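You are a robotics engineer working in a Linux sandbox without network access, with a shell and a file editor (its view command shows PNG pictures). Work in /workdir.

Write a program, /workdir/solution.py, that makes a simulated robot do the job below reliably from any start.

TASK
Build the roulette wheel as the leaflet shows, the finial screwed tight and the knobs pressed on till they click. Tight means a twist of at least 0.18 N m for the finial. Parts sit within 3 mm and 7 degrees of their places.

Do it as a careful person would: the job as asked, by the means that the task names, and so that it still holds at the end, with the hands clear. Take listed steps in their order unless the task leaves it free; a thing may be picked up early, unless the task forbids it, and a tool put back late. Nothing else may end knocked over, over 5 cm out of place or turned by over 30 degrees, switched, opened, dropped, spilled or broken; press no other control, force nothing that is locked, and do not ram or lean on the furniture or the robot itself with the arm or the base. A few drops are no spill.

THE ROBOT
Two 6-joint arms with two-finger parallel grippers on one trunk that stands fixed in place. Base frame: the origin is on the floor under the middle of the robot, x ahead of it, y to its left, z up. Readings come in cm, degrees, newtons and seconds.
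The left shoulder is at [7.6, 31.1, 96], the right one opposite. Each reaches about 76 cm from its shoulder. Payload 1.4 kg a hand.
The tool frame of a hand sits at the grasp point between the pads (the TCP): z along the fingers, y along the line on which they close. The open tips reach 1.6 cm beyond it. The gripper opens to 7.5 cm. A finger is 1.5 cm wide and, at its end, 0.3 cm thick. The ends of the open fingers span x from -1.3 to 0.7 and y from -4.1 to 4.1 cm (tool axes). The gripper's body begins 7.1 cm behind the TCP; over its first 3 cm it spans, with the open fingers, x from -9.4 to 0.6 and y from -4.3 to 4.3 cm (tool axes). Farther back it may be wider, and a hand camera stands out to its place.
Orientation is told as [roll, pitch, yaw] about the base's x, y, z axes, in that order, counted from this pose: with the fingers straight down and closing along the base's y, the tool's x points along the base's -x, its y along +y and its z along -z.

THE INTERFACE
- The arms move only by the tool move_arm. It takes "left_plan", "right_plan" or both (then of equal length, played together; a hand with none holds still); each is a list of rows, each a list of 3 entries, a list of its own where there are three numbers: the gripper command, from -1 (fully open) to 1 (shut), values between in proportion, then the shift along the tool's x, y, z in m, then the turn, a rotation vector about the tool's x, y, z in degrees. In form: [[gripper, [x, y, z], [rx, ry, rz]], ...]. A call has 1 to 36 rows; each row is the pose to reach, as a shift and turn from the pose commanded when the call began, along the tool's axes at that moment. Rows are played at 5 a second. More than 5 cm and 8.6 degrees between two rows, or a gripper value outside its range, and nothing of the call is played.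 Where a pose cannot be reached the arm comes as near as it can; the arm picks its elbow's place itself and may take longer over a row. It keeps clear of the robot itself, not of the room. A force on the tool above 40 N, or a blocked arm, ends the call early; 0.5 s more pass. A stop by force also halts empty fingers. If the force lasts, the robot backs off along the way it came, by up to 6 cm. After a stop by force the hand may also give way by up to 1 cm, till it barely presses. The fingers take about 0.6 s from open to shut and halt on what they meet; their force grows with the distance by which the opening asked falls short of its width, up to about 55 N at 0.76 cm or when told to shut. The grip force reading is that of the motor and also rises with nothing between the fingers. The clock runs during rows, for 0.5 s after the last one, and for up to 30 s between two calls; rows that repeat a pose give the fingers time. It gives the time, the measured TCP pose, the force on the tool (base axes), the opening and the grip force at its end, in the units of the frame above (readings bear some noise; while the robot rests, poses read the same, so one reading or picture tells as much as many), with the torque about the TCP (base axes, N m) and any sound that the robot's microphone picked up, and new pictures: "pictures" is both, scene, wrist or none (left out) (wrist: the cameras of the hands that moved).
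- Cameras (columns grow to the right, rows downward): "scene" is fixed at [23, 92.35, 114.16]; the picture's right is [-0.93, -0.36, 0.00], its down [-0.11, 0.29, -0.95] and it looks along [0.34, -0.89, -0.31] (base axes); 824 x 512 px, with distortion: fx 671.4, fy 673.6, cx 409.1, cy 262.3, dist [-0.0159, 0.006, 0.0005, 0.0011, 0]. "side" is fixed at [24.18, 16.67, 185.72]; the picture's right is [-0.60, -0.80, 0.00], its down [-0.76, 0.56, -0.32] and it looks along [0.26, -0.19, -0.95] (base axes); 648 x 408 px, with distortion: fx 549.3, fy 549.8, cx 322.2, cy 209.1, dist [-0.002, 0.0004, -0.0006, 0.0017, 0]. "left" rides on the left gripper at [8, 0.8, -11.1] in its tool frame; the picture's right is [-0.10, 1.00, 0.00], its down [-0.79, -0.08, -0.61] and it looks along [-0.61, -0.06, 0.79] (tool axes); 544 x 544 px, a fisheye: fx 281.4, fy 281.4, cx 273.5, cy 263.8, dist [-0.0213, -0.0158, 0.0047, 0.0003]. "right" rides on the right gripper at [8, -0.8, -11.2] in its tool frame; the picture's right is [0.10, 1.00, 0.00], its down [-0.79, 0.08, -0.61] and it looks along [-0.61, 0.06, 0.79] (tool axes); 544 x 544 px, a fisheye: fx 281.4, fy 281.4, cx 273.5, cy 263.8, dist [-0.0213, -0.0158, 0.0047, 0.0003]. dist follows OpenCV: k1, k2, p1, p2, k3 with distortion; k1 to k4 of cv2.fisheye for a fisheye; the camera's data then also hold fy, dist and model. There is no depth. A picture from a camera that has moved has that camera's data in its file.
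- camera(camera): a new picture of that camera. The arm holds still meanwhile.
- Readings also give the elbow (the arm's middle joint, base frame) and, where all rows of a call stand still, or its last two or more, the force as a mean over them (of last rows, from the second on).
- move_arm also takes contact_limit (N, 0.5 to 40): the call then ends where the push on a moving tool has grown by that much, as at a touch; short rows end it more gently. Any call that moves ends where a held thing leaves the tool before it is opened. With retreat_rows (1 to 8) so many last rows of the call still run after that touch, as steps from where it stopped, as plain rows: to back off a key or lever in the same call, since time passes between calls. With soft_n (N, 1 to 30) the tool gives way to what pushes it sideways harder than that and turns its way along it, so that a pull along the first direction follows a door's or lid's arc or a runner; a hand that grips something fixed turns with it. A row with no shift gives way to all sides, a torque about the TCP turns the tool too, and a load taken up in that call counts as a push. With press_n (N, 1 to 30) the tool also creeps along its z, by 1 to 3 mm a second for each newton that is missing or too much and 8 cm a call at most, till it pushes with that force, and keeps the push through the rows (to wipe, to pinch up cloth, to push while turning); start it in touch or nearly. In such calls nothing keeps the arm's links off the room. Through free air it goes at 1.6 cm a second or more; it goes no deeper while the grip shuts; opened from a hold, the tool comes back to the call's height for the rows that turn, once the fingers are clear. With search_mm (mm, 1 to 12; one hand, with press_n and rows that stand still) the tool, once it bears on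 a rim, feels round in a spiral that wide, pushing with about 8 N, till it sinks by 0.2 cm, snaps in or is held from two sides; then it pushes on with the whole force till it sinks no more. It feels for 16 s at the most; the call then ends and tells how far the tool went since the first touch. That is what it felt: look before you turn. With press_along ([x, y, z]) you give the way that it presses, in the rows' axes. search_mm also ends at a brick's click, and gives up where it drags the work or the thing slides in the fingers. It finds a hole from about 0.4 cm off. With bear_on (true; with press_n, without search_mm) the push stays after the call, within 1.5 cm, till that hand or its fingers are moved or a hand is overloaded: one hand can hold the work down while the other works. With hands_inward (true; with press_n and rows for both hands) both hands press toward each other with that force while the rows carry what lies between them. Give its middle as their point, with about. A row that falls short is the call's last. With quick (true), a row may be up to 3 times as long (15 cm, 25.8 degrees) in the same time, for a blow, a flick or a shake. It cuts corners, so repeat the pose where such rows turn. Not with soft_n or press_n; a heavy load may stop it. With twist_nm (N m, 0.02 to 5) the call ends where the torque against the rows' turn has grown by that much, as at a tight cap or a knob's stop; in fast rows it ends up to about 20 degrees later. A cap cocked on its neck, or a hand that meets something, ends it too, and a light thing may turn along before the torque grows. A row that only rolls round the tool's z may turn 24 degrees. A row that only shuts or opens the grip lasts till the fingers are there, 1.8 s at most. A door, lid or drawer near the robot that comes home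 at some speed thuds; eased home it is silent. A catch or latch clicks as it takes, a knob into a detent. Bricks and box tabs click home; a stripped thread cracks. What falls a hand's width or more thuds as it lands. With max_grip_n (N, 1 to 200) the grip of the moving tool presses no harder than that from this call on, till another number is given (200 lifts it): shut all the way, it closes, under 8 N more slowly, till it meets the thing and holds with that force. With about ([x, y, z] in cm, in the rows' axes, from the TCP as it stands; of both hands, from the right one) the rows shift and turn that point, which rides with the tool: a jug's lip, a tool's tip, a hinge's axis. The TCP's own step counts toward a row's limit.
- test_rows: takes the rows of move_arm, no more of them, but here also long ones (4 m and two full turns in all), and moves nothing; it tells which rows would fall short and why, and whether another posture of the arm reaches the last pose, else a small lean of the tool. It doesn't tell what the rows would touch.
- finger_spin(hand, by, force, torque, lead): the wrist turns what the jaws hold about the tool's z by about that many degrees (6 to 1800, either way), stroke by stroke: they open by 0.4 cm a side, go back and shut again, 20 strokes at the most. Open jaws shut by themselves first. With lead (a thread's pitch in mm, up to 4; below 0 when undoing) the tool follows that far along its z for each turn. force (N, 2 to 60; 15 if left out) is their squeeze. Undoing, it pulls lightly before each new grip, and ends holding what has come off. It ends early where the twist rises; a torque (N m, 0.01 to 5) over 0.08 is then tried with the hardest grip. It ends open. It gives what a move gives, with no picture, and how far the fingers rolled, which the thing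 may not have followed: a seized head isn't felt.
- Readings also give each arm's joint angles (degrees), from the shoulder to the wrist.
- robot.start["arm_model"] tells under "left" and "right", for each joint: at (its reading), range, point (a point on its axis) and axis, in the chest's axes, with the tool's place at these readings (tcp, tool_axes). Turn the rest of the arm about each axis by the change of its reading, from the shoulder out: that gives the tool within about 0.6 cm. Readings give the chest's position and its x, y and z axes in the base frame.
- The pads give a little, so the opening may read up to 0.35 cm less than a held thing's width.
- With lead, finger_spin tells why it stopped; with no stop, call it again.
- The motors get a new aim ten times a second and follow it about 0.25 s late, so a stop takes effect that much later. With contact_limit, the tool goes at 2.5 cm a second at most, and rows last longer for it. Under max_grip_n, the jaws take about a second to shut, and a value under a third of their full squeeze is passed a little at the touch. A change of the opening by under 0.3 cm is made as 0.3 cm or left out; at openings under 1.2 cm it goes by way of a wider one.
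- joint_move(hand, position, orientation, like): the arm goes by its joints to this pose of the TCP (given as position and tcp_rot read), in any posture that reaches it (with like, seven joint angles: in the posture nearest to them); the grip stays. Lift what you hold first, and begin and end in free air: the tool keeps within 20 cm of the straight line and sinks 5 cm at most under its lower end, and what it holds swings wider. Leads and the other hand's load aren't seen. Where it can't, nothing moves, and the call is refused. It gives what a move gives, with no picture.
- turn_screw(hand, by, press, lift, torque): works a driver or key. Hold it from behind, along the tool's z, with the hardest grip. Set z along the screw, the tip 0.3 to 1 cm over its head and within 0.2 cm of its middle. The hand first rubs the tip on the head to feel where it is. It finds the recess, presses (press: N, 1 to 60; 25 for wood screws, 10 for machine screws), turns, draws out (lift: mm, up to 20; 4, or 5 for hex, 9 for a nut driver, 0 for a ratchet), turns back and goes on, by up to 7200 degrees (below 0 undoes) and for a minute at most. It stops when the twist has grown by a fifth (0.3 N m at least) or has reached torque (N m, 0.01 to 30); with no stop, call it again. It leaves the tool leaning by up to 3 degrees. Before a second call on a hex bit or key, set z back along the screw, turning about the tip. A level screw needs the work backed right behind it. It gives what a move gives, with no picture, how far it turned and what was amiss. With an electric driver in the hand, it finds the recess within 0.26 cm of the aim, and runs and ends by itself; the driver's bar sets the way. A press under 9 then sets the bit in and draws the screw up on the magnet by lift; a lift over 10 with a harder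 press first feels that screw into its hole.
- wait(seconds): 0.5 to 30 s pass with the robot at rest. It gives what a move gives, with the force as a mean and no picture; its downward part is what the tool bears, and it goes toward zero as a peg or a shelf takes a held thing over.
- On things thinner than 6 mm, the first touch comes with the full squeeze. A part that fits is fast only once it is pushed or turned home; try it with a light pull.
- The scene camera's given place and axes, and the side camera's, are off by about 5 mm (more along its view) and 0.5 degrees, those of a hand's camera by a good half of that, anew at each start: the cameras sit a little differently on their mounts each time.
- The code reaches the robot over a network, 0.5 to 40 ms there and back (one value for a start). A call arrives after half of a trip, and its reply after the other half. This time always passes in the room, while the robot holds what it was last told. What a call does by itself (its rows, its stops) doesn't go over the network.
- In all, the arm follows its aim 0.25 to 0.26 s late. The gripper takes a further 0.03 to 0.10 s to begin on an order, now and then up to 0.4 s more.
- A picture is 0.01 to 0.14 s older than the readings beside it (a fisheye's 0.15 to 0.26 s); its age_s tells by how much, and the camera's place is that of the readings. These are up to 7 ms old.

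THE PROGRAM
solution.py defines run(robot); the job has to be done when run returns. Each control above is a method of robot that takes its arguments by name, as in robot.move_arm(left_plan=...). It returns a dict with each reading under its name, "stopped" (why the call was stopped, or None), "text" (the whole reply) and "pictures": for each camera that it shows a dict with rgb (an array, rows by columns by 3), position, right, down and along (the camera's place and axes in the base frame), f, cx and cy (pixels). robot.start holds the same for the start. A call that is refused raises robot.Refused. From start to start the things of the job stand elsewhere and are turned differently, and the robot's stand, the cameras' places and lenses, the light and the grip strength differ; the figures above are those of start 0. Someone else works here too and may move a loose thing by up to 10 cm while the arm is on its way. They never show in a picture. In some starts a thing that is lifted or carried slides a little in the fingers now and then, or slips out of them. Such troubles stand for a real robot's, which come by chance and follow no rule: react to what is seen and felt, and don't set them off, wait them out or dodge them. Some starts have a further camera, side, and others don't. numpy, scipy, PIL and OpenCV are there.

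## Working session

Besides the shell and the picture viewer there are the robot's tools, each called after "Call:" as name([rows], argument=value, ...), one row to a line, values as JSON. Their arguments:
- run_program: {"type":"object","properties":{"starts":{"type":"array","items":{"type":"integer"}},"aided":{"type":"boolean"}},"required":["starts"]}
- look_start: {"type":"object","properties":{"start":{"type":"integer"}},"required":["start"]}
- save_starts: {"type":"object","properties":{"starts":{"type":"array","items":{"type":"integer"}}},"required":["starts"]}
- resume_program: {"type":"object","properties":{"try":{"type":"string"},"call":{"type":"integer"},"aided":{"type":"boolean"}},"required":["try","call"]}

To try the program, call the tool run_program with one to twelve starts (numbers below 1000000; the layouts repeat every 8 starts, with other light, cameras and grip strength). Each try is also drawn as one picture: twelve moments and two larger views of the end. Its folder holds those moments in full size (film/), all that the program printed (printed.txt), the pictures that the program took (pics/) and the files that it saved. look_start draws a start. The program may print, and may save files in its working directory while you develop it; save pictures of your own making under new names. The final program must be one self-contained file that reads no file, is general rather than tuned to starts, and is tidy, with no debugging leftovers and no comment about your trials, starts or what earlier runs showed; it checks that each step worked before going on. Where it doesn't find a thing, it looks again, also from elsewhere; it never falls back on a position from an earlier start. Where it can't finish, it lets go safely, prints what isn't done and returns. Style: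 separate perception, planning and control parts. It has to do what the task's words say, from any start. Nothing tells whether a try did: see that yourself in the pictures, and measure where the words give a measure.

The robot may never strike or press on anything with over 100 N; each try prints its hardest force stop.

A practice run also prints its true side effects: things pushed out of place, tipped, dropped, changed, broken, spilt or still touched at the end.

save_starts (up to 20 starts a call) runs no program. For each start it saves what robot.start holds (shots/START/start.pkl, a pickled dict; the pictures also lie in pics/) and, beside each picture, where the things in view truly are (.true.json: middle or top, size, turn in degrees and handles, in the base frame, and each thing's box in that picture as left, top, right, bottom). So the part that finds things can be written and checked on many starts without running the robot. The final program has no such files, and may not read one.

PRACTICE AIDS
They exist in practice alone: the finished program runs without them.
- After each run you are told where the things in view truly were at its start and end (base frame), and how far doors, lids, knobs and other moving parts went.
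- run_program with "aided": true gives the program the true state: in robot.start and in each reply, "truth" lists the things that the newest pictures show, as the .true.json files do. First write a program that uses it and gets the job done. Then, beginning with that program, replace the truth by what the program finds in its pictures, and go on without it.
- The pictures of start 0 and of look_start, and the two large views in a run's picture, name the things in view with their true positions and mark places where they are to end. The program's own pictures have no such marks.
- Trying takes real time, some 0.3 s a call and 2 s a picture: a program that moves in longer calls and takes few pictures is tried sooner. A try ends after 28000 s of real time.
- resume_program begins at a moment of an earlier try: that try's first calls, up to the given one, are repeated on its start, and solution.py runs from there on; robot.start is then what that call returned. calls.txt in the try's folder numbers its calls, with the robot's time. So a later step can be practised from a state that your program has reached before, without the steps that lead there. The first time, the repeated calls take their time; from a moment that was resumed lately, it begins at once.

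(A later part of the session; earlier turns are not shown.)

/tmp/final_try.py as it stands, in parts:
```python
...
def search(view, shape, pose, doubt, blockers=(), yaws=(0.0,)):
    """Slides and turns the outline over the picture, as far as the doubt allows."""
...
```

```bash
cd /workdir; grep -n "TROUBLE\|stray\|stock\|PLAN knob" runs/051_start152/notes.txt | cut -c1-260 | tail -24; echo; grep -n "TROUBLE\|stray\|stock\|PLAN knob" runs/058_start241/notes.txt | cut -c1-260 | tail -24; cat src/20_models.py | sed -n 1,330p
```

```text
285:[613 1082s] PLAN knob left 1.4 lean 10 yaws 6 -29 [55.62 34.87] [46.67  7.71 84.67]
308:[657 1167s] PLAN knob left 2.5 lean 15 yaws 14 -44 [57.55 42.63] [46.71  7.78 84.68]
331:[703 1250s] PLAN knob left 6.9 lean 45 yaws 7 14 [70.51 37.66] [46.   40.   74.27]
333:[706 1255s] TROUBLE the knob is not where it was look:2482 <approach:2503 <take:2515 <attempt:2889 <fetch:2883
335:[729 1285s] stray knob [77.01 34.66 74.27] [76.22 34.62 73.97] [-0.01  0.02  1.  ] [0.94 0.94 0.93 0.93 0.71 0.76 0.74 0.65]
337:[732 1292s] TROUBLE the knob is where no arm can take it from make_room:2930 <fetch:2881 <advance:2867 <build:2849
339:[755 1322s] stray knob [77.22 34.87 74.27] [76.32 34.54 73.83] [-0.04 -0.01  1.  ] [0.93 0.94 0.94 0.93 0.78 0.81 0.79 0.77]
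341:[758 1331s] TROUBLE the knob is where no arm can take it from make_room:2930 <fetch:2881 <advance:2867 <build:2849
343:[781 1361s] stray knob [77.32 34.79 74.27] [76.12 34.6  73.86] [ 0.   -0.03  1.  ] [0.93 0.92 0.92 0.93 0.7  0.73 0.74 0.67]
345:[784 1369s] TROUBLE the knob is where no arm can take it from make_room:2930 <fetch:2881 <advance:2867 <build:2849
347:[807 1397s] stray knob [77.12 34.85 74.27] [76.44 34.71 73.79] [-0.05 -0.01  1.  ] [0.92 0.92 0.92 0.92 0.83 0.75 0.74 0.77]
349:[810 1404s] TROUBLE the knob is where no arm can take it from make_room:2930 <fetch:2881 <advance:2867 <build:2849
351:[833 1435s] stray knob [77.19 34.96 74.27] [76.14 34.59 73.83] [0.01 0.01 1.  ] [0.93 0.92 0.92 0.93 0.76 0.76 0.75 0.71]
353:[836 1445s] TROUBLE the knob is where no arm can take it from make_room:2930 <fetch:2881 <advance:2867 <build:2849
355:[859 1474s] stray knob [77.14 34.84 74.27] [76.26 34.66 73.93] [-0.04 -0.01  1.  ] [0.92 0.93 0.93 0.93 0.77 0.72 0.7  0.74]
357:[862 1483s] TROUBLE the knob is where no arm can take it from make_room:2930 <fetch:2881 <advance:2867 <build:2849
359:[885 1513s] stray knob [77.26 34.91 74.27] [76.1  34.53 73.88] [0.04 0.   1.  ] [0.92 0.92 0.91 0.93 0.74 0.73 0.75 0.74]
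361:[888 1522s] TROUBLE the knob is where no arm can take it from make_room:2930 <fetch:2881 <advance:2867 <build:2849
363:[911 1549s] stray knob [77.35 34.78 74.27] [76.31 34.54 73.86] [-0.04  0.01  1.  ] [0.92 0.91 0.91 0.91 0.74 0.73 0.82 0.77]
365:[914 1557s] TROUBLE the knob is where no arm can take it from make_room:2930 <fetch:2881 <advance:2867 <build:2849
367:[937 1588s] stray knob [77.31 34.79 74.27] [76.15 34.59 73.85] [-0.03  0.    1.  ] [0.93 0.94 0.93 0.93 0.79 0.77 0.76 0.77]
369:[940 1597s] TROUBLE the knob is where no arm can take it from make_room:2930 <fetch:2881 <advance:2867 <build:2849
371:[963 1628s] stray knob [77.15 34.84 74.27] [76.31 34.55 73.92] [-0.09 -0.01  1.  ] [0.93 0.92 0.94 0.94 0.79 0.76 0.76 0.77]
373:[966 1636s] TROUBLE the knob is where no arm can take it from make_room:2930 <fetch:2881 <advance:2867 <build:2849

588:[2054 3020s] stray knob [36.55  8.78 79.59] 4 0.73 [37.4   9.15 80.75] 80.77 [0.67 0.58 0.68 0.56 0.65 0.73 0.7  0.67]
589:[2054 3022s] stray knob [32.19  5.26 78.79] 4 0.66 [32.81  3.06 79.24] 98.03 [0.77 0.78 0.8  0.78 0.65 0.66 0.71 0.73]
590:[2054 3023s] stray knob [ 51.19 -13.99  80.19] 3 0.72 [ 51.17 -12.    80.97] 91.86 [0.48 0.43 0.49 0.48 0.72 0.51 0.7  0.56]
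591:[2064 3040s] stray knob [ 50.64 -12.67  80.19] 4 0.60 [ 52.   -12.94  80.55] 2.20 [0.62 0.61 0.58 0.6  0.68 0.63 0.67 0.56]
592:[2064 3041s] stray knob [ 54.94 -18.24  76.09] 3 0.66 [ 55.98 -17.2   76.57] 93.75 [0.41 0.56 0.4  0.57 0.66 0.51 0.46 0.4 ]
593:[2064 3043s] stray knob [53.94 -9.99 79.99] 3 0.75 [54.33 -7.62 79.99] 89.14 [0.53 0.51 0.53 0.55 0.72 0.75 0.83 0.72]
594:[2073 3057s] stray knob [54.04 -8.43 79.99] 4 0.68 [52.88 -9.12 80.3 ] 87.04 [0.65 0.65 0.63 0.64 0.68 0.65 0.85 0.68]
595:[2073 3058s] stray knob [ 45.44 -16.99  80.19] 3 0.73 [ 46.3  -15.86  81.06] 90.70 [0.61 0.63 0.64 0.63 0.72 0.73 0.58 0.63]
596:[2082 3072s] stray knob [ 45.5  -16.16  80.19] 4 0.62 [ 44.78 -15.65  80.66] 84.61 [0.5  0.45 0.51 0.5  0.62 0.56 0.48 0.6 ]
597:[2082 3073s] stray knob [27.44 -6.74 80.19] 2 0.83 [27.52 -5.71 79.9 ] 5.27 [0.72 0.83 0.8  0.75 0.79 0.74 0.75 0.74]
598:[2091 3088s] stray knob [27.52 -5.71 80.19] 4 0.64 [26.42 -4.99 80.94] 88.28 [0.54 0.55 0.63 0.61 0.64 0.6  0.55 0.61]
600:[2109 3109s] stray knob [ 64.01 -29.15  76.09] 4 0.44 [ 64.61 -28.54  76.84] 90.00 [0.42 0.41 0.4  0.39 0.38 0.44 0.4  0.43]
601:[2109 3110s] stray knob [ 61.01 -25.9   76.09] 4 0.36 [ 60.41 -25.29  76.84] 90.00 [0.35 0.34 0.34 0.32 0.35 0.36 0.33 0.34]
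602:[2109 3111s] stray knob [ 50.76 -11.9   78.49] 2 0.78 [ 49.74 -10.85  79.31] 86.72 [0.67 0.67 0.74 0.76 0.77 0.74 0.78 0.59]
603:[2118 3126s] stray knob [ 50.46 -11.29  78.49] 4 0.70 [ 49.86 -10.5   78.93] 80.16 [0.62 0.7  0.68 0.74 0.66 0.67 0.65 0.7 ]
604:[2118 3128s] stray knob [ 60.51 -31.9   76.09] 4 0.58 [ 60.8  -33.39  75.5 ] 7.81 [0.55 0.58 0.57 0.56 0.71 0.52 0.45 0.4 ]
605:[2118 3130s] stray knob [ 58.01 -22.65  76.09] 4 0.40 [ 58.01 -22.65  76.09] 0.00 [0.38 0.37 0.38 0.4  0.39 0.31 0.31 0.31]
606:[2118 3131s] stray knob [ 57.76 -40.65  74.49] 3 0.79 [ 58.28 -40.62  75.42] 90.91 [0.64 0.64 0.59 0.6  0.74 0.63 0.79 0.6 ]
607:[2127 3146s] stray knob [ 57.69 -41.22  74.49] 4 0.46 [ 58.29 -41.82  75.24] 90.00 [0.41 0.39 0.4  0.39 0.46 0.45 0.34 0.46]
608:[2127 3147s] stray knob [ 54.26 -26.15  76.09] 3 0.47 [ 54.86 -26.75  76.84] 90.00 [0.44 0.41 0.43 0.41 0.47 0.46 0.45 0.46]
609:[2127 3148s] stray knob [ 55.01 -19.4   76.09] 4 0.60 [ 54.59 -17.41  76.71] 78.49 [0.37 0.37 0.37 0.39 0.6  0.54 0.43 0.36]
610:[2136 3161s] stray knob [ 48.01 -30.9   74.49] 4 0.61 [ 48.82 -31.3   75.89] 90.80 [0.46 0.45 0.53 0.51 0.61 0.45 0.41 0.46]
611:[2145 3174s] stray knob [ 44.26 -17.65  80.19] 4 0.71 [ 43.6 -16.7  79.9] 86.27 [0.63 0.65 0.64 0.65 0.62 0.71 0.64 0.59]
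612:[2145 3174s] TROUBLE the knob is nowhere to be seen search_table:2562 <find:2551 <recover:3074 <build:2952
# ======================================================================================
# Models of the parts and of the robot. A part's origin is the middle of its underside.
# ======================================================================================

SLOT_RADIUS, SLOT_HEIGHT = 11.0, 3.93
SLOTS = [upright(SLOT_RADIUS * direction(k * 45 * DEG) + SLOT_HEIGHT * UP, (45 * k + 90 * (1 - k % 2)) * DEG)
         for k in range(8)]
DEFLECTOR_SEATS = tuple(raised(slot, -0.93) for slot in SLOTS)
PINS = [4.55 * direction(k * 90 * DEG) for k in range(4)]
KNOB_SEATS = tuple(upright(pin + 0.5 * UP) for pin in PINS)


def rectangle_edges(place, half_length, half_width, spacing, step=ANY_STEP):
    corners = carry(place, np.array([[1, 1, 0], [-1, 1, 0], [-1, -1, 0], [1, -1, 0]]) * (half_length, half_width, 0))
    return [line_edge(a, b, spacing, step) for a, b in zip(corners, np.roll(corners, -1, axis=0))]


def bowl_rings(spacing):
    return [ring_edge(9.37, 3.58, spacing, (1, 0, 0.5)), ring_edge(12.66, 4.03, spacing, (-1, 0, -1)),
            ring_edge(14.18, 5.71, 2 * spacing, (1, 0, 1)), ring_edge(14.71, 5.71, 2 * spacing, (-1, 0, -1))]


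def bowl_slots(spacing):
    return [edge for slot in SLOTS for edge in
            rectangle_edges(raised(slot, 0.04), 0.6, 0.3, min(spacing, 0.2), (1, 0, 0))
            + rectangle_edges(raised(slot, 0.04), 0.95, 0.61, min(spacing, 0.3))]


BOWL_BODY = Lathe([(0, 0), (15.15, 0), (15.15, 5.3), (14.8, 5.65), (14.0, 5.65), (12.7, 3.98), (9.4, 3.54),
                   (9.4, 1.1), (0.6, 1.1), (0.6, 4.0), (0.4, 4.3), (0, 4.3)])
BOWL = Shape([BOWL_BODY], bowl_rings)


def deflector(body_lines, peg_lines):
    """A six-sided body with a ridge, on a peg."""
    rim = (1.3, 0), (0.45, 0.6), (-0.45, 0.6), (-1.3, 0), (-0.45, -0.6), (0.45, -0.6)
    corners = [(x, y, z) for z in (0.89, 1.57) for x, y in rim] + [(0.4, 0, 1.95), (-0.4, 0, 1.95)]
    top_lines = [(6 + k, 6 + (k + 1) % 6) for k in range(6)]
    top_lines += [(12, 13), (12, 6), (12, 7), (12, 11), (13, 8), (13, 9), (13, 10)]
    return Shape([Convex(corners, top_lines + body_lines), box((-0.55, 0.55), (-0.25, 0.25), (0, 0.9), peg_lines)])


DEFLECTOR = deflector([], [])
DEFLECTOR_ALL_ROUND = deflector([(k, other) for k in range(6) for other in ((k + 1) % 6, k + 6)],
                                [(0, 2), (2, 6), (6, 4), (4, 0), (0, 1), (2, 3), (4, 5), (6, 7)])

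BEARING = Shape([Lathe([(0.64, 0), (1.6, 0), (1.6, 1.0), (0.64, 1.0)], rings=(1, 2, 3), flanks=(1,))],
                lambda spacing: [ring_edge(1.35, 1.01, spacing, (0, 0, 1)), ring_edge(0.94, 1.01, spacing, (0, 0, -1))])

ROTOR = Shape([Lathe([(0, 0), (9.05, 0), (9.05, 1.3), (5.48, 1.52), (1.53, 2.58), (1.53, 4.37), (0.35, 4.37),
                      (0.35, 9.15), (0.39, 9.15), (0.39, 9.97), (0.28, 10.1), (0, 10.1)],
                     rings=(2, 4, 5, 10), flanks=(4, 6, 8))],
              lambda spacing: [ring_edge(5.48, 1.53, spacing, (-1, 0, -1))])

TURRET = Shape([Lathe([(0.42, 0), (1.6, 0), (1.6, 0.35), (1.18, 0.66), (0.96, 2.8), (1.2, 3.0), (1.2, 3.4),
                       (0.42, 3.4)], rings=(1, 2, 3, 6, 7), flanks=(3, 5))])

CROSS = Shape([Lathe([(0.51, 0), (1.2, 0), (1.2, 1.17), (0.51, 1.17)], rings=(1, 2, 3), flanks=(1,))]
              + [(solid, upright(pin, heading(pin))) for pin in PINS for solid in (
                  box((-3.4, -0.55), (-0.265, 0.265), (0.03, 0.49), [(1, 5), (3, 7), (0, 4), (2, 6)]),
                  Lathe([(0, 0), (0.565, 0), (0.565, 0.5), (0.21, 0.5), (0.21, 1.33), (0, 1.33)],
                        rings=(1, 2, 4), flanks=(3,)))])

FINIAL = Shape([Lathe([(0, 0), (1.3, 0), (1.3, 1.36), (0.3, 2.15), (0.57, 2.76), (0.18, 3.4), (0, 3.4)],
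                      rings=(1, 2, 5), flanks=(1, 2, 4), limbs=(4,))])

KNOB = Shape([Lathe([(0, 0), (0.745, 0), (0.75, 1.11), (0.665, 1.5), (0.36, 1.8), (0, 1.8)],
                    rings=(1,), flanks=(1, 2, 3), limbs=(2, 3, 4))])

TRAY_HOLES = [upright((x, y, 1.0)) for x in (-6.9, -2.3, 2.3, 6.9) for y in (-2.5, 2.5)]
TRAY = Shape([box((-8.8, 8.8), (-4.2, 4.2), (0, 1.59),
                  [(1, 3), (3, 7), (7, 5), (5, 1), (0, 2), (2, 6), (6, 4), (4, 0)])])
OVERSIZE = Shape([Lathe([(0, 0), (2.6, 0), (2.6, 3.4), (0, 3.4)])])


@lru_cache(maxsize=32)
def bowl_shapes(filled):
    """The bowl with deflectors in the numbered slots: without its rings, and with them."""
    solids = [BOWL_BODY] + [(DEFLECTOR.solids[0][0], DEFLECTOR_SEATS[slot]) for slot in filled]
    return Shape(solids, bowl_slots), Shape(solids, lambda spacing: bowl_rings(spacing) + bowl_slots(spacing))


@lru_cache(maxsize=8)
def cross_with_knobs(pins):
    return Shape(CROSS.solids + [(KNOB.solids[0][0], KNOB_SEATS[pin]) for pin in pins])


@dataclass(eq=False)
class Kind:
    """A kind of part, how it is gripped, and where it belongs.

    It is gripped across width, with the finger tips at tip_height over its origin; the opening then
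    reads gap. Its seats count from a part of the kind base, and it first meets that part entry above them.
    Its weight is in N. Once fallen, it lies turned by one of its falls and is gripped at the height waist.
    """
    name: str
    shape: Shape
    width: float = 0.0
    gap: float = 0.0
    tip_height: float = 0.0
    base: "Kind" = None
    seats: tuple = ()
    entry: float = 0.0
    weight: float = 0.0
    falls: tuple = ()
    waist: float = 0.0

    @property
    def opening(self):
        return self.width + 1.4

    @property
    def height(self):
        return self.shape.corners[:, 2].max()

    def resting(self, point, axes):
        """Its pose when, turned to some axes, it rests on a level surface with its waist over a point."""
        return frame(point - axes[:, 2] * (self.waist, self.waist, 0) - (self.shape.corners @ axes[2]).min() * UP, axes)


def on_axis(height):
    return (upright(height * UP),)


def rolled(*angles):
    return tuple(rot_x(angle * DEG) for angle in angles)


A_BOWL, A_TRAY, A_STRANGER = Kind("bowl", BOWL), Kind("tray", TRAY), Kind("stranger", TURRET)
A_DEFLECTOR = Kind("deflector", DEFLECTOR, 1.2, 1.07, 1.07, A_BOWL, DEFLECTOR_SEATS, 0.93, 0.1,
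                   (*rolled(90, 149, 68, 25), rot_y(49 * DEG)), 1.23)
A_BEARING = Kind("bearing", BEARING, 3.2, 2.87, 0.2, A_BOWL, on_axis(1.0), 3.3, 0.4, rolled(90), 0.9)
A_ROTOR = Kind("rotor", ROTOR, 0.7, 0.7, 6.3, A_BOWL, on_axis(2.0), 2.3, 4.35)
A_TURRET = Kind("turret", TURRET, 2.4, 2.06, 1.2, A_ROTOR, on_axis(4.4), 5.7, 0.9, rolled(98), 3.0)
A_CROSS = Kind("cross", CROSS, 2.4, 2.15, 0.25, A_ROTOR, on_axis(7.8), 2.3, 0.7)
A_FINIAL = Kind("finial", FINIAL, 2.6, 2.45, 0.3, A_ROTOR, on_axis(9.7), 0.4, 0.55, rolled(90), 0.9)
A_KNOB = Kind("knob", KNOB, 1.5, 1.39, 0.3, A_CROSS, KNOB_SEATS, 0.83, 0.1, rolled(90), 0.85)
LEAFLET_ORDER = (A_DEFLECTOR, A_BEARING, A_ROTOR, A_TURRET, A_CROSS, A_FINIAL, A_KNOB)
SMALL_KINDS = (A_BEARING, A_TURRET, A_FINIAL, A_KNOB)

FINIAL_TIGHT, THREAD_PITCH = 9.0, 0.125
ROTOR_PIVOT, ROTOR_PLAY = 1.6, 4.4 * DEG


@dataclass(eq=False)
class Thing:
    """A thing, or a seat for one. Its place counts from the thing that it is on, if any."""
    kind: Kind
    place: np.ndarray
    on: "Thing" = None

    @property
    def pose(self):
        return self.place if self.on is None else self.on.pose @ self.place

    @property
    def point(self):
        return self.pose[:3, 3]

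    @property
    def root(self):
        return self if self.on is None else self.on.root

    @property
    def looks(self):
        """Its shape with the edges that tell most: of a deflector in a hole, those on top."""
        return DEFLECTOR_ALL_ROUND if self.kind is A_DEFLECTOR and self.on is None else self.kind.shape

    @property
    def fallen(self):
        return tilt_of(self.place) > 3 * DEG

    @property
    def underside(self):
        return carry(self.pose, self.kind.shape.corners)[:, 2].min()

    def found_at(self, pose):
        """Takes over a measured pose; what the thing is on shifts with it."""
        if self.fallen:
            self.place = pose
        else:
            self.root.place = shifted(self.root.place, pose[:3, 3] - self.point)
            self.place = swung(self.place, self.place[:3, 3], yaw_of(pose) - yaw_of(self.pose))


# ---- the hand, in the tool's axes ------------------------------------------------------

OPEN, FINGER_FRONT, FINGER_TIP = 7.5, 0.55, 1.65
FINGER_BACK = [(0.334, 1.37), (0.555, 0.17), (0.73, -0.93), (1.027, -1.73), (1.53, -2.93), (2.19, -4.53)]


def finger_slant(z):
    return -0.58 - 0.89 * (FINGER_TIP - z)


def finger_piece(side, sections):
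    return Convex([(x, side * y, z) for z, thickness in sections
                   for x in (FINGER_FRONT, finger_slant(z)) for y in (0.03, 0.03 + thickness)])


FINGER_PIECES = [(side, finger_piece(side, sections)) for side in (-1, 1)
                 for sections in ([(FINGER_TIP, 0.3), (-0.8, 0.735)], [(-0.8, 0.735), (-6.5, 3.0)])]


def fingers(gap):
    return Shape([(piece, frame((0, side * gap / 2, 0))) for side, piece in FINGER_PIECES])


SHUT_FINGERS = fingers(0)


class FingerLines:
    """The outline of the open fingers as their own camera sees it."""

    def __init__(self, gap):
        self.gap = gap

    def edges(self, eye, spacing):
        found = []
        for side in (-1, 1):
            back = [(FINGER_FRONT + 0.02, y, z) for y, z in FINGER_BACK]
            lines = [(a, b, spacing) for a, b in zip(back, back[1:])]
            lines += [((-1.24, 0.06, 1.27), (-3.36, 0.06, -1.83), spacing),
                      ((FINGER_FRONT, 0.06, 0.9), (FINGER_FRONT, 0.06, -4.1), spacing),
                      ((FINGER_FRONT, 0.08, FINGER_TIP), (FINGER_FRONT, 0.28, FINGER_TIP), 0.05)]
            for *ends, pace in lines:
                found.append(line_edge(*(np.add(ends, (0, self.gap / 2, 0)) * (1, side, 1)), pace))
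        return np.vstack(found)


@lru_cache(maxsize=64)
def hand_balls(gap):
    """Balls (x, y, z, radius) that cover the hand, its camera and the camera's bracket."""
    balls = [(x, side * (gap / 2 + y), z, 0.03 + 0.06 * (FINGER_TIP - z))
             for thickness, z in [(0.3, FINGER_TIP), (0.43, 0.9), *FINGER_BACK[1:], (2.15, -6.5)]
             for x in np.linspace(finger_slant(z), FINGER_FRONT, 3 if z > -2 else 5)
             for y in ((0.1, thickness) if z > -1 else (thickness,)) for side in (-1, 1)]
    balls += [(x, y, -8.6, 2.0) for x in (-8.2, -5.6, -3.0, -0.6) for y in (-3.0, 0, 3.0)]
    balls += [(8, y, -11.1, 1.9) for y in (-0.8, 0.8)]
    return np.array(balls + [(5, 0, -13, 2), (1.5, 0, -14, 2), (-4.4, 0, -12, 3.6), (-4.4, 0, -16.6, 4.2)])


# ---- the arm ---------------------------------------------------------------------------

UPPER_ARM, FOREARM, WRIST_LINK = 26.4, np.array([24.5, 0.0, 6.0]), 7.4
SHOULDER_OUT, HAND_OFFSET = 2.0, np.array([4.4, 0.0, 16.63])
FLANGE_TO_TOOL = np.array([[0.0, 0, 1], [0, 1, 0], [-1, 0, 0]])
HAND_DOWN = np.diag([-1.0, 1, -1])
JOINT_LOW = np.array([-140, -40, -70, -86, -86, -116]) * DEG
JOINT_HIGH = np.array([140, 116, 83, 86, 86, 116]) * DEG
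STIFFNESS, MOST_GIVE = np.array([80, 80, 80, 10, 10, 10.0]), 8.0
PLATE = Shape([box((-8, 16), (-42, 42), (79, 85.2))])
PLATE_IN_SIGHT = (Shape([box((-8, 15.8), (-42, 42), (80, 86.3))]), np.eye(4), 0.45)
PLATE_AT_WORST = box((-8, 17.8), (-42, 42), (84, 87))


def hand_axes(yaw, lean=0.0):
    """Fingers down and closing across the yaw, their tips leaning out along it."""
    return rot_z(yaw) @ rot_y(-lean) @ HAND_DOWN


def hand_yaw(pose):
    return heading(pose[:3, 1]) - math.pi / 2


def hand_lean(pose):
    return math.atan2(pose[:3, 2] @ direction(hand_yaw(pose)), -pose[2, 2])


def plate_gap(reading):
    """How far the robot takes a hand to be from its shoulder plate; it reckons with open fingers."""
    balls = hand_balls(OPEN)
    return (PLATE.distance(carry(reading, balls[:, :3])) - balls[:, 3]).min() if reading[0, 3] < 34 else np.inf


def behind_plate(eye, point):
    """Whether the shoulder plate, whose place is not well known, may hide a point."""
    return PLATE_AT_WORST.cuts(point[None], eye, 0.3)[0]


def arm_points(base, joints):
    """The shoulder, elbow, pitch joint and wrist, and the tool's axes."""
    swing = rot_z(joints[0])
    shoulder = base + swing[:, 0] * SHOULDER_OUT
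    elbow = shoulder + swing @ rot_y(joints[1])[:, 2] * UPPER_ARM
    pitch = elbow + swing @ rot_y(joints[1] + joints[2]) @ FOREARM
    axes = swing @ rot_y(joints[1] + joints[2] + joints[3])
    wrist = pitch + axes[:, 0] * WRIST_LINK
    return shoulder, elbow, pitch, wrist, axes @ rot_z(joints[4]) @ rot_x(joints[5]) @ FLANGE_TO_TOOL


def tool_pose(base, joints):
    *_, wrist, axes = arm_points(base, joints)
    return frame(wrist + axes @ HAND_OFFSET, axes)


def joints_for(base, pose, stretch=False):
    """The joint angles, elbow up, that put the tool at a pose; if it is too far, None or the stretched arm."""
    wrist = pose[:3, 3] - pose[:3, :3] @ HAND_OFFSET - base
    swing = heading(wrist)
    axes = rot_z(-swing) @ pose[:3, :3] @ FLANGE_TO_TOOL.T
    pitch = math.atan2(-axes[2, 0], axes[0, 0])
    out = math.hypot(wrist[0], wrist[1]) - SHOULDER_OUT - WRIST_LINK * math.cos(pitch)
    up = wrist[2] + WRIST_LINK * math.sin(pitch)
    forearm = math.hypot(FOREARM[0], FOREARM[2])
    cosine = (out ** 2 + up ** 2 - UPPER_ARM ** 2 - forearm ** 2) / (2 * UPPER_ARM * forearm)
    if abs(cosine) > 1 and not stretch:
        return None
    bend = math.acos(min(1.0, max(-1.0, cosine)))
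    shoulder = math.atan2(out, up) - math.atan2(forearm * math.sin(bend), UPPER_ARM + forearm * cosine)
    elbow = bend - math.atan2(FOREARM[0], FOREARM[2])
    return np.array([swing, shoulder, elbow, pitch - shoulder - elbow,
                     math.asin(min(1.0, max(-1.0, axes[1, 0]))), math.atan2(-axes[1, 2], axes[1, 1])])


def upper_arm_balls(base, joints):
    return np.c_[np.linspace(*arm_points(base, joints)[:2], 7), [6.2] * 7]


def arm_balls(base, joints):
    """Balls that cover the forearm and the wrist with its motor."""
    _, elbow, pitch, wrist, _ = arm_points(base, joints)
    outward = (rot_z(joints[0]) @ rot_y(joints[1:4].sum()))[:, 2]
    centres = [*np.linspace(elbow, pitch, 6), wrist + 3.5 * outward, wrist + 7 * outward]
    return np.c_[centres, [4.5] * 6 + [4, 4]]
```

```bash
cd /workdir; cat > dev/t54.py <<'EOF'
import glob,re,sys
for d in sorted(glob.glob('/workdir/runs/0[3-9]*_start*')):
    try: L=open(d+'/notes.txt').read().splitlines()
    except: continue
    last=None; tr=None
    for l in L:
        if 'PLAN' in l:
            m=re.search(r'PLAN (\w+).*?\[\s*([-\d.]+)\s+([-\d.]+)\s*\]',l)
            if m:
                cur=(m[1],float(m[2]),float(m[3]))
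                if tr and tr[0]==cur[0]:
                    print(d.split('/')[-1],tr,'->',cur[1:], 'dist %.1f'%(((tr[1]-cur[1])**2+(tr[2]-cur[2])**2)**.5)); tr=None
                last=cur
        elif 'TROUBLE' in l and 'is not where it was' in l and 'approach' in l and not tr:
            tr=last
    if tr: print(d.split('/')[-1],tr,'-> never')
EOF
python dev/t54.py; grep -n "TROUBLE\|PLAN knob" runs/058_start241/notes.txt | cut -c1-200 | head; ls runs/058_start241 | head -50
```

```text
045_start131 ('knob', 29.65, -32.85) -> (28.77, -22.0) dist 10.9
045_start132 ('deflector', 46.52, 2.94) -> (47.04, 2.73) dist 0.6
045_start132 ('deflector', 47.04, 2.73) -> (53.89, -28.6) dist 32.1
046_start140 ('rotor', 72.41, -14.2) -> never
046_start142 ('turret', 26.15, 14.8) -> (19.73, 13.27) dist 6.6
046_start143 ('bearing', 18.5, -9.25) -> (24.58, -11.72) dist 6.6
046_start146 ('finial', 19.17, 0.38) -> (19.07, 0.78) dist 0.4
046_start146 ('finial', 19.07, 0.78) -> (19.06, 0.34) dist 0.4
046_start146 ('finial', 19.06, 0.34) -> (19.08, 0.33) dist 0.0
046_start146 ('finial', 19.08, 0.33) -> (19.0, 0.32) dist 0.1
046_start146 ('finial', 19.0, 0.32) -> (19.02, 0.33) dist 0.0
051_start149 ('turret', 28.83, -11.74) -> (27.65, -4.05) dist 7.8
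051_start150 ('cross', 33.8, 28.67) -> (31.2, 22.14) dist 7.0
051_start152 ('knob', 70.51, 37.66) -> never
051_start153 ('knob', 16.62, 20.14) -> (16.48, 20.42) dist 0.3
051_start154 ('turret', 28.79, -8.58) -> (23.02, -7.12) dist 6.0
057_start225 ('finial', 25.95, -2.65) -> never
057_start228 ('turret', 42.66, 37.42) -> never
058_start241 ('knob', 20.22, 18.18) -> (16.82, 20.35) dist 4.0
058_start241 ('knob', 16.82, 20.35) -> (16.75, 20.21) dist 0.2
058_start243 ('bearing', 23.27, -5.6) -> (17.79, -1.28) dist 7.0
058_start244 ('cross', 33.32, 23.11) -> (33.24, 23.42) dist 0.3
061_start251 ('knob', 48.03, 5.71) -> (45.26, 12.48) dist 7.3
061_start252 ('deflector', 63.86, -30.56) -> (63.66, -30.65) dist 0.2
061_start252 ('knob', 26.3, 32.57) -> (24.99, 26.49) dist 6.2
062_start256 ('knob', 48.37, 37.46) -> (54.18, 30.72) dist 8.9
062_start258 ('knob', 23.35, -1.87) -> (25.45, -8.93) dist 7.4
062_start259 ('bearing', 23.14, -5.65) -> (20.54, -0.88) dist 5.4
062_start263 ('rotor', 42.06, -59.18) -> (40.08, -68.41) dist 9.4
063_start264 ('knob', 57.38, 42.91) -> (58.88, 38.02) dist 5.1
063_start268 ('turret', 26.08, 15.11) -> (35.26, 13.9) dist 9.3
063_start269 ('bearing', 24.15, -5.55) -> (23.35, -12.21) dist 6.7
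063_start271 ('bearing', 18.43, -9.57) -> (19.69, -17.47) dist 8.0
265:[575 904s] PLAN knob left 1.1 lean 5 yaws 11 -40 [31.38 35.1 ] [40.98  0.81 84.8 ]
283:[609 956s] PLAN knob left 1.9 lean 5 yaws 46 -48 [25.42 30.49] [37.31 -4.44 84.91]
299:[637 999s] PLAN knob left 5.5 lean -20 yaws -25 45 [20.22 18.18] [26.   10.   74.49]
301:[640 1002s] TROUBLE the knob is not where it was look:2584 <approach:2605 <take:2617 <attempt:2994 <fetch:2988
341:[846 1271s] TROUBLE the knob is nowhere to be seen search_table:2562 <find:2551 <recover:3074 <build:2952
344:[854 1285s] PLAN knob left 9.3 lean -15 yaws 3 30 [16.82 20.35] [26.   10.   74.49]
347:[861 1296s] TROUBLE the knob is not where it was look:2584 <approach:2596 <take:2617 <attempt:2994 <fetch:2988
352:[888 1328s] PLAN knob left 9.7 lean -30 yaws 3 45 [16.75 20.21] [26.   10.   74.49]
361:[913 1359s] PLAN knob right 0.4 lean 5 yaws 63 31 [25.9   9.81] [42.51 -8.08 84.77]
415:[1120 1667s] TROUBLE the knob is nowhere to be seen search_table:2562 <fetch:2977 <advance:2971 <build:2953
calls.txt
ck_1120.pkl
ck_123.pkl
ck_1272.pkl
ck_1359.pkl
ck_145.pkl
ck_1592.pkl
ck_170.pkl
ck_1742.pkl
ck_1849.pkl
ck_1922.pkl
ck_194.pkl
ck_218.pkl
ck_246.pkl
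ck_258.pkl
ck_288.pkl
ck_319.pkl
ck_344.pkl
ck_371.pkl
ck_396.pkl
ck_421.pkl
ck_535.pkl
ck_571.pkl
ck_609.pkl
ck_637.pkl
ck_640.pkl
ck_71.pkl
ck_846.pkl
ck_861.pkl
ck_913.pkl
ck_93.pkl
ck_942.pkl
ck_954.pkl
film
film.png
log.pkl
notes.txt
pics
printed.txt
quiet.txt
seek_1010.pkl
seek_1020.pkl
seek_1029.pkl
seek_1039.pkl
seek_1048.pkl
seek_1057.pkl
seek_1075.pkl
seek_1084.pkl
seek_1093.pkl
seek_1102.pkl
```

```bash
cd /workdir; ls runs/058_start241/film; ls runs/058_start241/pics | wc -l; ls runs/058_start241/pics | head -20; sed -n 295,345p runs/058_start241/notes.txt | cut -c1-200
```

```text
00_0s.png
01_85s.png
02_236s.png
03_461s.png
04_886s.png
05_1212s.png
06_1834s.png
07_2517s.png
08_3096s.png
09_3617s.png
10_4452s.png
11_5013s.png
1236
000_left.json
000_left.png
000_right.json
000_right.png
000_scene.json
000_scene.png
000_side.json
000_side.png
006_left.json
006_left.png
010_left.json
010_left.png
014_left.json
014_left.png
018_left.json
018_left.png
022_left.json
022_left.png
027_right.json
027_right.png
[630 986s] press 6 23.92 [-0.48  0.   -0.16  0.36 -1.43  0.1 ] 
[631 988s] press 9 23.92 [-0.7  -0.07 -0.24  0.7  -3.92  0.15] 
[632 990s] HEARD snap
[632 990s] press 13 23.92 [-0.64  0.   -0.45  0.77 -4.13  0.18] snap
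[637 999s] PLAN knob left 5.5 lean -20 yaws -25 45 [20.22 18.18] [26.   10.   74.49]
[640 1002s] see knob 0.19 0.68 [ 1.44  0.68  0.07  0.    0.01 -0.  ]
[640 1002s] TROUBLE the knob is not where it was look:2584 <approach:2605 <take:2617 <attempt:2994 <fetch:2988
[657 1018s] marks [[36.97, 5.18, 78.22, 0.76], [30.72, 5.43, 80.22, 0.48], [36.97, 9.93, 80.22, 0.47], [28.22, 1.18, 80.22, 0.2], [15.72, 23.43, 74.49, 0.2]]
[657 1020s] stray knob [30.72  5.43 80.22] 3 0.70 [30.91  5.99 81.09] 85.59 [0.66 0.65 0.61 0.62 0.7  0.67 0.68 0.7 ]
[666 1030s] stray knob [30.34  5.37 80.22] 4 0.66 [30.38  5.83 80.86] 3.00 [0.66 0.63 0.66 0.66 0.69 0.59 0.64 0.59]
[666 1031s] stray knob [36.97  9.93 80.22] 3 0.68 [38.75 10.45 81.58] 91.80 [0.69 0.68 0.65 0.65 0.68 0.73 0.71 0.68]
[675 1043s] stray knob [37.91 10.35 80.22] 4 0.71 [37.14  9.44 80.99] 93.29 [0.64 0.67 0.63 0.65 0.68 0.71 0.67 0.79]
[675 1044s] stray knob [28.22  1.18 80.22] 2 0.73 [27.6   0.51 80.17] 2.81 [0.69 0.73 0.61 0.62 0.69 0.71 0.67 0.73]
[684 1057s] stray knob [27.6   0.51 80.22] 4 0.61 [28.88  1.34 80.94] 86.14 [0.58 0.55 0.6  0.57 0.51 0.63 0.53 0.61]
[684 1057s] stray knob [15.72 23.43 74.49] 2 0.58 [16.71 22.34 75.19] 86.36 [0.48 0.46 0.52 0.51 0.58 0.36 0.47 0.28]
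[693 1073s] stray knob [36.97  5.18 78.22] 3 0.72 [36.27  3.91 79.15] 86.73 [0.66 0.66 0.69 0.67 0.65 0.7  0.71 0.72]
[724 1102s] bowl [ 0.33 -0.02 -0.82  0.2  -2.19  0.57]
[724 1103s] large tray 0.98 [ 59. -26.]
[724 1103s] spot [16.75 20.25] 2 [-1.19 -1.99 -0.6   2.24 -9.61] [-0.21 -0.27 -0.11  0.88 -0.54]
[724 1103s] stock [('tra', 58.8, -25.9), ('scr', 69.2, 25.2), ('kno', 16.8, 20.4)]
[745 1122s] home knob 0.65 [-0.84  0.01  0.05 -4.49  0.21 -0.05]
[745 1122s] home knob 0.61 [-0.55 -0.26  0.1  -1.42 -1.95  0.01]
[745 1124s] marks [[46.6, -4.72, 78.29, 0.48], [32.6, 6.53, 80.09, 0.47], [38.1, 9.53, 79.99, 0.47], [35.35, 8.53, 80.19, 0.45], [51.6, -13.72, 79.89, 0.41]]
[745 1125s] stray knob [46.6  -4.72 78.29] 3 0.82 [46.96 -4.91 78.35] 87.50 [0.65 0.67 0.66 0.67 0.82 0.75 0.79 0.77]
[754 1138s] stray knob [47.79 -5.11 78.29] 4 0.69 [48.03 -4.04 77.62] 1.58 [0.69 0.69 0.7  0.68 0.71 0.72 0.85 0.69]
[754 1139s] stray knob [32.6   6.53 80.09] 3 0.73 [34.91  7.91 80.9 ] 92.24 [0.63 0.65 0.62 0.64 0.73 0.65 0.66 0.7 ]
[764 1153s] stray knob [34.17  7.49 80.09] 4 0.59 [33.01  7.69 79.57] 4.92 [0.57 0.49 0.59 0.6  0.75 0.6  0.76 0.58]
[764 1154s] stray knob [38.1   9.53 79.99] 4 0.77 [38.18  8.73 80.66] 91.03 [0.67 0.7  0.69 0.67 0.82 0.75 0.77 0.76]
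[773 1167s] stray knob [39.01  8.92 79.99] 4 0.70 [39.34  9.4  80.03] 94.53 [0.68 0.67 0.64 0.63 0.76 0.73 0.71 0.7 ]
[773 1169s] stray knob [35.35  8.53 80.19] 3 0.78 [35.61  7.67 81.15] 86.43 [0.66 0.65 0.65 0.61 0.77 0.73 0.78 0.7 ]
[782 1181s] stray knob [36.44  7.82 80.19] 4 0.00 [36.44  7.82 80.19] 0.00 [0.61 0.66 0.63 0.62 0.68 0.67 0.69 0.64]
[782 1182s] stray knob [ 51.6  -13.72  79.89] 4 0.76 [ 51.03 -12.55  80.7 ] 90.35 [0.51 0.53 0.52 0.52 0.76 0.75 0.51 0.72]
[792 1196s] stray knob [ 50.45 -13.17  79.89] 4 0.66 [ 49.84 -13.77  80.64] 90.00 [0.57 0.58 0.58 0.6  0.65 0.67 0.66 0.54]
[810 1213s] marks [[64.05, -29.14, 76.09, 0.49], [61.05, -25.89, 76.09, 0.43], [60.55, -31.89, 76.09, 0.42], [58.05, -22.64, 76.09, 0.36], [50.8, -11.89, 78.39, 0.36]]
[810 1214s] stray knob [ 64.05 -29.14  76.09] 4 0.46 [ 64.65 -29.74  76.84] 90.00 [0.38 0.37 0.39 0.39 0.46 0.42 0.42 0.43]
[810 1215s] stray knob [ 61.05 -25.89  76.09] 4 0.39 [ 61.65 -26.49  76.84] 90.00 [0.33 0.33 0.34 0.34 0.39 0.35 0.32 0.34]
[810 1216s] stray knob [ 60.55 -31.89  76.09] 4 0.53 [ 60.58 -33.28  75.77] 6.25 [0.42 0.38 0.36 0.53 0.42 0.52 0.44 0.33]
[810 1217s] stray knob [ 58.05 -22.64  76.09] 4 0.38 [ 58.65 -23.24  76.84] 90.00 [0.35 0.36 0.34 0.36 0.32 0.38 0.33 0.35]
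[810 1218s] stray knob [ 50.8  -11.89  78.39] 2 0.75 [ 49.68 -11.45  79.01] 3.12 [0.66 0.7  0.7  0.75 0.69 0.74 0.75 0.71]
[819 1230s] stray knob [ 49.68 -11.45  78.39] 4 0.68 [ 49.97 -10.46  79.02] 84.36 [0.6  0.58 0.64 0.67 0.68 0.62 0.59 0.65]
[819 1231s] stray knob [ 54.55 -26.64  76.09] 4 0.53 [ 53.94 -26.04  76.84] 90.00 [0.46 0.48 0.46 0.46 0.5  0.53 0.49 0.45]
[819 1232s] stray knob [ 49.55 -15.39  79.99] 2 0.68 [ 50.6  -13.96  80.51] 77.37 [0.45 0.48 0.48 0.49 0.77 0.65 0.63 0.68]
[819 1233s] stray knob [ 55.05 -19.39  76.09] 4 0.71 [ 55.03 -17.25  76.43] 92.44 [0.52 0.48 0.38 0.38 0.71 0.5  0.43 0.36]
[828 1246s] stray knob [ 55.61 -17.87  76.09] 4 0.53 [ 55.04 -17.24  76.37] 92.43 [0.42 0.42 0.42 0.43 0.53 0.49 0.4  0.46]
[837 1258s] stray knob [ 51.8  -23.64  76.09] 4 0.52 [ 50.   -22.05  76.64] 89.96 [0.37 0.41 0.39 0.38 0.49 0.43 0.52 0.38]
[846 1271s] stray knob [ 44.55 -17.89  80.19] 4 0.64 [ 43.05 -17.37  80.34] 1.54 [0.58 0.58 0.61 0.64 0.59 0.62 0.67 0.55]
[846 1271s] TROUBLE the knob is nowhere to be seen search_table:2562 <find:2551 <recover:3074 <build:2952
[851 1278s] cross [0.62 0.59 0.55 0.57] [-0.56  0.28  0.05 -1.46  0.58 -2.54]
[854 1283s] cross [0.84 0.72 0.66 0.75] [-0.13  0.05  0.08  0.33  0.52 -0.88]
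[854 1285s] PLAN knob left 9.3 lean -15 yaws 3 30 [16.82 20.35] [26.   10.   74.49]
[858 1293s] see knob 0.99 1.00 [-0.04 -0.36 -0.12 -0.03 -0.   -0.  ]
```

View /workdir/runs/058_start241/film.png

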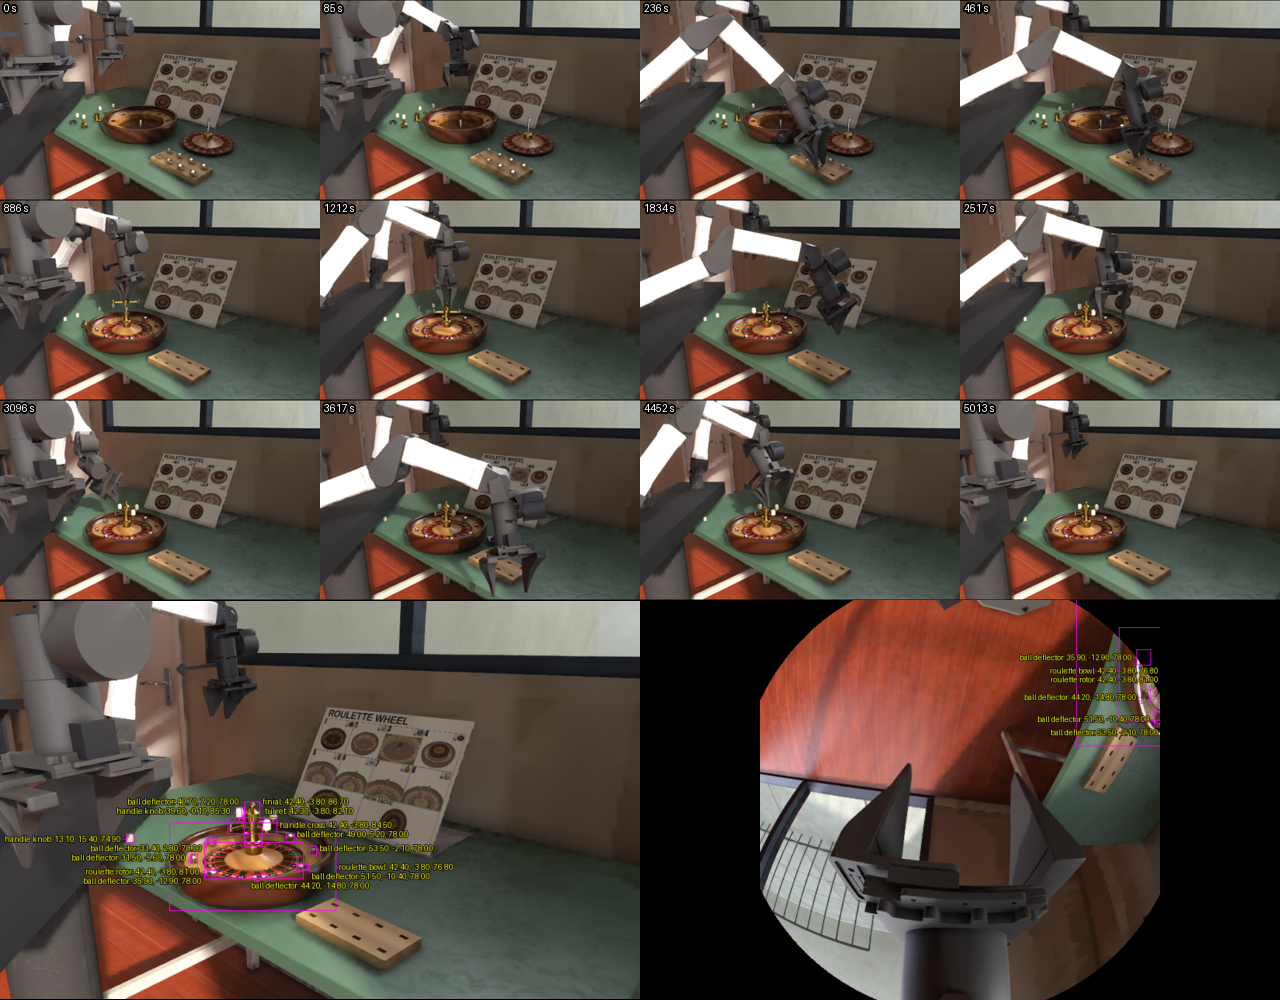

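```bash
cd /workdir; cat > dev/t55.py <<'EOF'
import glob,re,sys,collections
import numpy as np
rows=[]
for d in sorted(glob.glob('/workdir/runs/0[4-9]*_start*')):
    if int(d.split('/')[-1][:3])<46: continue
    try: L=open(d+'/notes.txt').read().splitlines()
    except: continue
    cur=None
    for l in L:
        if 'PLAN' in l or 'shift' in l or 'END' in l:
            cur=None
            m=re.search(r'PLAN deflector (\w+) ([\d.]+) lean ([-\d]+) yaws ([-\d]+) ([-\d]+) \[(.*?)\] \[(.*?)\]',l)
            if m:
                cur=dict(d=d.split('/')[-1],side=m[1],cost=float(m[2]),lean=int(m[3]),yaw=int(m[5]),to=np.array(m[7].split(),float),n=0,tr=0); rows.append(cur)
        elif cur is not None:
            if ' enter ' in l: cur['n']+=1
            if 'TROUBLE' in l and 'seat' in l: cur['tr']+=1
print(len(rows))
by=collections.defaultdict(list)
for r in rows: by[r['lean']].append(r)
for k in sorted(by): print(k,len(by[k]),'mean enters %.1f'%np.mean([r['n'] for r in by[k]]),'many',sum(r['n']>4 for r in by[k]),'trouble',sum(r['tr']>0 for r in by[k]))
for r in rows:
    if r['n']>4 or r['tr']: print(r['d'],int(r['d'].split('start')[1])%8,r['side'],r['cost'],r['lean'],r['yaw'],r['to'][:2],r['n'],r['tr'])
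print()
for r in rows:
    if r['lean']>=40: print(int(r['d'].split('start')[1])%8,r['cost'],r['lean'],r['yaw'],r['to'][:2].round(0),r['n'],end=' | ')
EOF
python dev/t55.py
```

```text
471
-37 2 mean enters 2.5 many 0 trouble 0
-5 4 mean enters 0.5 many 0 trouble 1
5 8 mean enters 0.9 many 0 trouble 0
6 1 mean enters 1.0 many 0 trouble 0
7 1 mean enters 0.0 many 0 trouble 0
10 260 mean enters 1.1 many 2 trouble 7
15 31 mean enters 1.1 many 0 trouble 1
20 18 mean enters 1.1 many 0 trouble 1
24 1 mean enters 1.0 many 0 trouble 0
25 52 mean enters 1.2 many 1 trouble 2
30 26 mean enters 1.1 many 0 trouble 1
35 17 mean enters 1.6 many 1 trouble 1
40 26 mean enters 3.4 many 4 trouble 6
45 23 mean enters 2.1 many 3 trouble 2
50 1 mean enters 0.0 many 0 trouble 0
046_start144 0 right 5.7 45 9 [62.78  0.19] 1 1
046_start145 1 right 5.1 40 -269 [46.37 15.63] 14 1
046_start147 3 right 0.7 10 -89 [ 45.03 -30.11] 1 1
051_start150 6 right 1.7 25 48 [54.77 -2.42] 5 0
051_start153 1 right 5.1 45 -269 [46.42 15.44] 5 0
056_start208 0 right 2.3 25 88 [48.64  3.41] 0 1
056_start208 0 right 4.6 40 88 [48.64  3.41] 0 1
056_start208 0 right 1.2 15 43 [51.62 -4.08] 0 1
056_start208 0 right 2.8 30 43 [51.62 -4.08] 0 1
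056_start209 1 right 4.9 40 1 [57.55  4.86] 0 1
056_start209 1 right 1.6 25 46 [54.44 -2.97] 0 1
056_start209 1 right 1.0 10 -44 [38.85 -3.44] 0 1
056_start209 1 right 1.2 10 -224 [38.85 -3.44] 0 1
056_start209 1 right 5.3 45 87 [54.81  1.48] 9 0
056_start210 2 right 0.8 10 -93 [ 45.37 -32.23] 0 1
056_start210 2 right 0.9 10 87 [ 45.37 -32.23] 0 1
056_start210 2 right 0.6 10 42 [ 26.42 -38.82] 0 1
056_start210 2 right 1.7 -5 42 [ 26.42 -38.82] 0 1
056_start212 4 right 3.9 35 90 [45.8  14.13] 10 0
056_start212 4 right 4.0 40 0 [56.76  3.24] 0 1
056_start212 4 right 0.8 10 -45 [37.96 -4.5 ] 0 1
056_start212 4 right 0.9 20 44 [53.45 -4.86] 0 1
056_start212 4 right 2.9 35 44 [53.45 -4.86] 0 1
061_start249 1 right 5.0 40 -270 [46.61 15.27] 9 0
061_start251 3 right 0.2 10 -44 [ 42.11 -38.19] 10 0
062_start257 1 right 5.0 40 -269 [46.47 15.47] 16 1
062_start259 3 right 0.2 10 -44 [ 42.31 -38.06] 5 0
063_start264 0 right 5.8 45 8 [62.6   0.85] 6 0
063_start265 1 right 5.1 40 -269 [46.36 15.55] 23 1
063_start270 6 right 5.3 45 -268 [46.34 15.91] 1 1

6 5.3 45 -268 [46. 16.] 1 | 6 5.0 45 2 [58.  5.] 1 | 0 5.7 45 9 [63.  0.] 1 | 1 4.9 40 1 [58.  5.] 2 | 1 5.1 40 -269 [46. 16.] 14 | 1 4.4 40 10 [41.  7.] 2 | 6 5.3 45 -268 [46. 16.] 2 | 6 5.1 45 2 [58.  6.] 2 | 0 5.4 40 9 [62. -0.] 0 | 1 4.9 40 1 [58.  5.] 2 | 1 5.1 45 -269 [46. 15.] 5 | 1 4.5 40 9 [40.  7.] 2 | 0 4.7 40 88 [49.  4.] 0 | 1 5.0 40 -270 [47. 15.] 1 | 1 5.0 45 1 [58.  5.] 0 | 1 4.0 40 46 [54. -3.] 2 | 1 5.4 40 -45 [39. -3.] 0 | 4 5.9 50 89 [46. 14.] 0 | 0 4.6 40 88 [49.  3.] 0 | 0 5.6 45 9 [62.  0.] 2 | 1 5.0 40 -270 [47. 15.] 2 | 1 4.9 40 1 [58.  5.] 0 | 1 3.9 40 46 [54. -3.] 2 | 1 5.3 45 87 [55.  1.] 9 | 4 4.0 40 0 [57.  3.] 0 | 0 5.6 45 9 [62.  0.] 1 | 1 4.8 40 0 [58.  4.] 1 | 1 5.1 45 -269 [46. 15.] 2 | 1 4.5 40 9 [40.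  7.] 2 | 6 5.3 45 -268 [46. 16.] 1 | 6 5.1 45 3 [58.  6.] 1 | 0 5.6 45 8 [62.  0.] 2 | 1 5.0 40 -270 [47. 15.] 9 | 1 4.9 40 1 [58.  5.] 1 | 1 4.6 40 9 [40.  7.] 2 | 4 4.9 45 7 [42.  6.] 2 | 6 5.3 45 -268 [46. 16.] 2 | 6 5.1 45 2 [58.  6.] 2 | 0 5.7 45 9 [62.  1.] 2 | 1 5.0 40 -269 [46. 15.] 16 | 1 4.7 40 1 [57.  5.] 2 | 1 4.5 40 10 [40.  8.] 1 | 6 5.3 45 -268 [46. 16.] 1 | 6 5.1 45 2 [58.  6.] 1 | 0 5.8 45 8 [63.  1.] 6 | 1 4.9 40 1 [58.  5.] 1 | 1 5.1 40 -269 [46. 16.] 23 | 1 4.5 40 10 [40.  8.] 2 | 6 5.3 45 -268 [46. 16.] 1 | 6 5.1 45 2 [58.  6.] 1 | 
```

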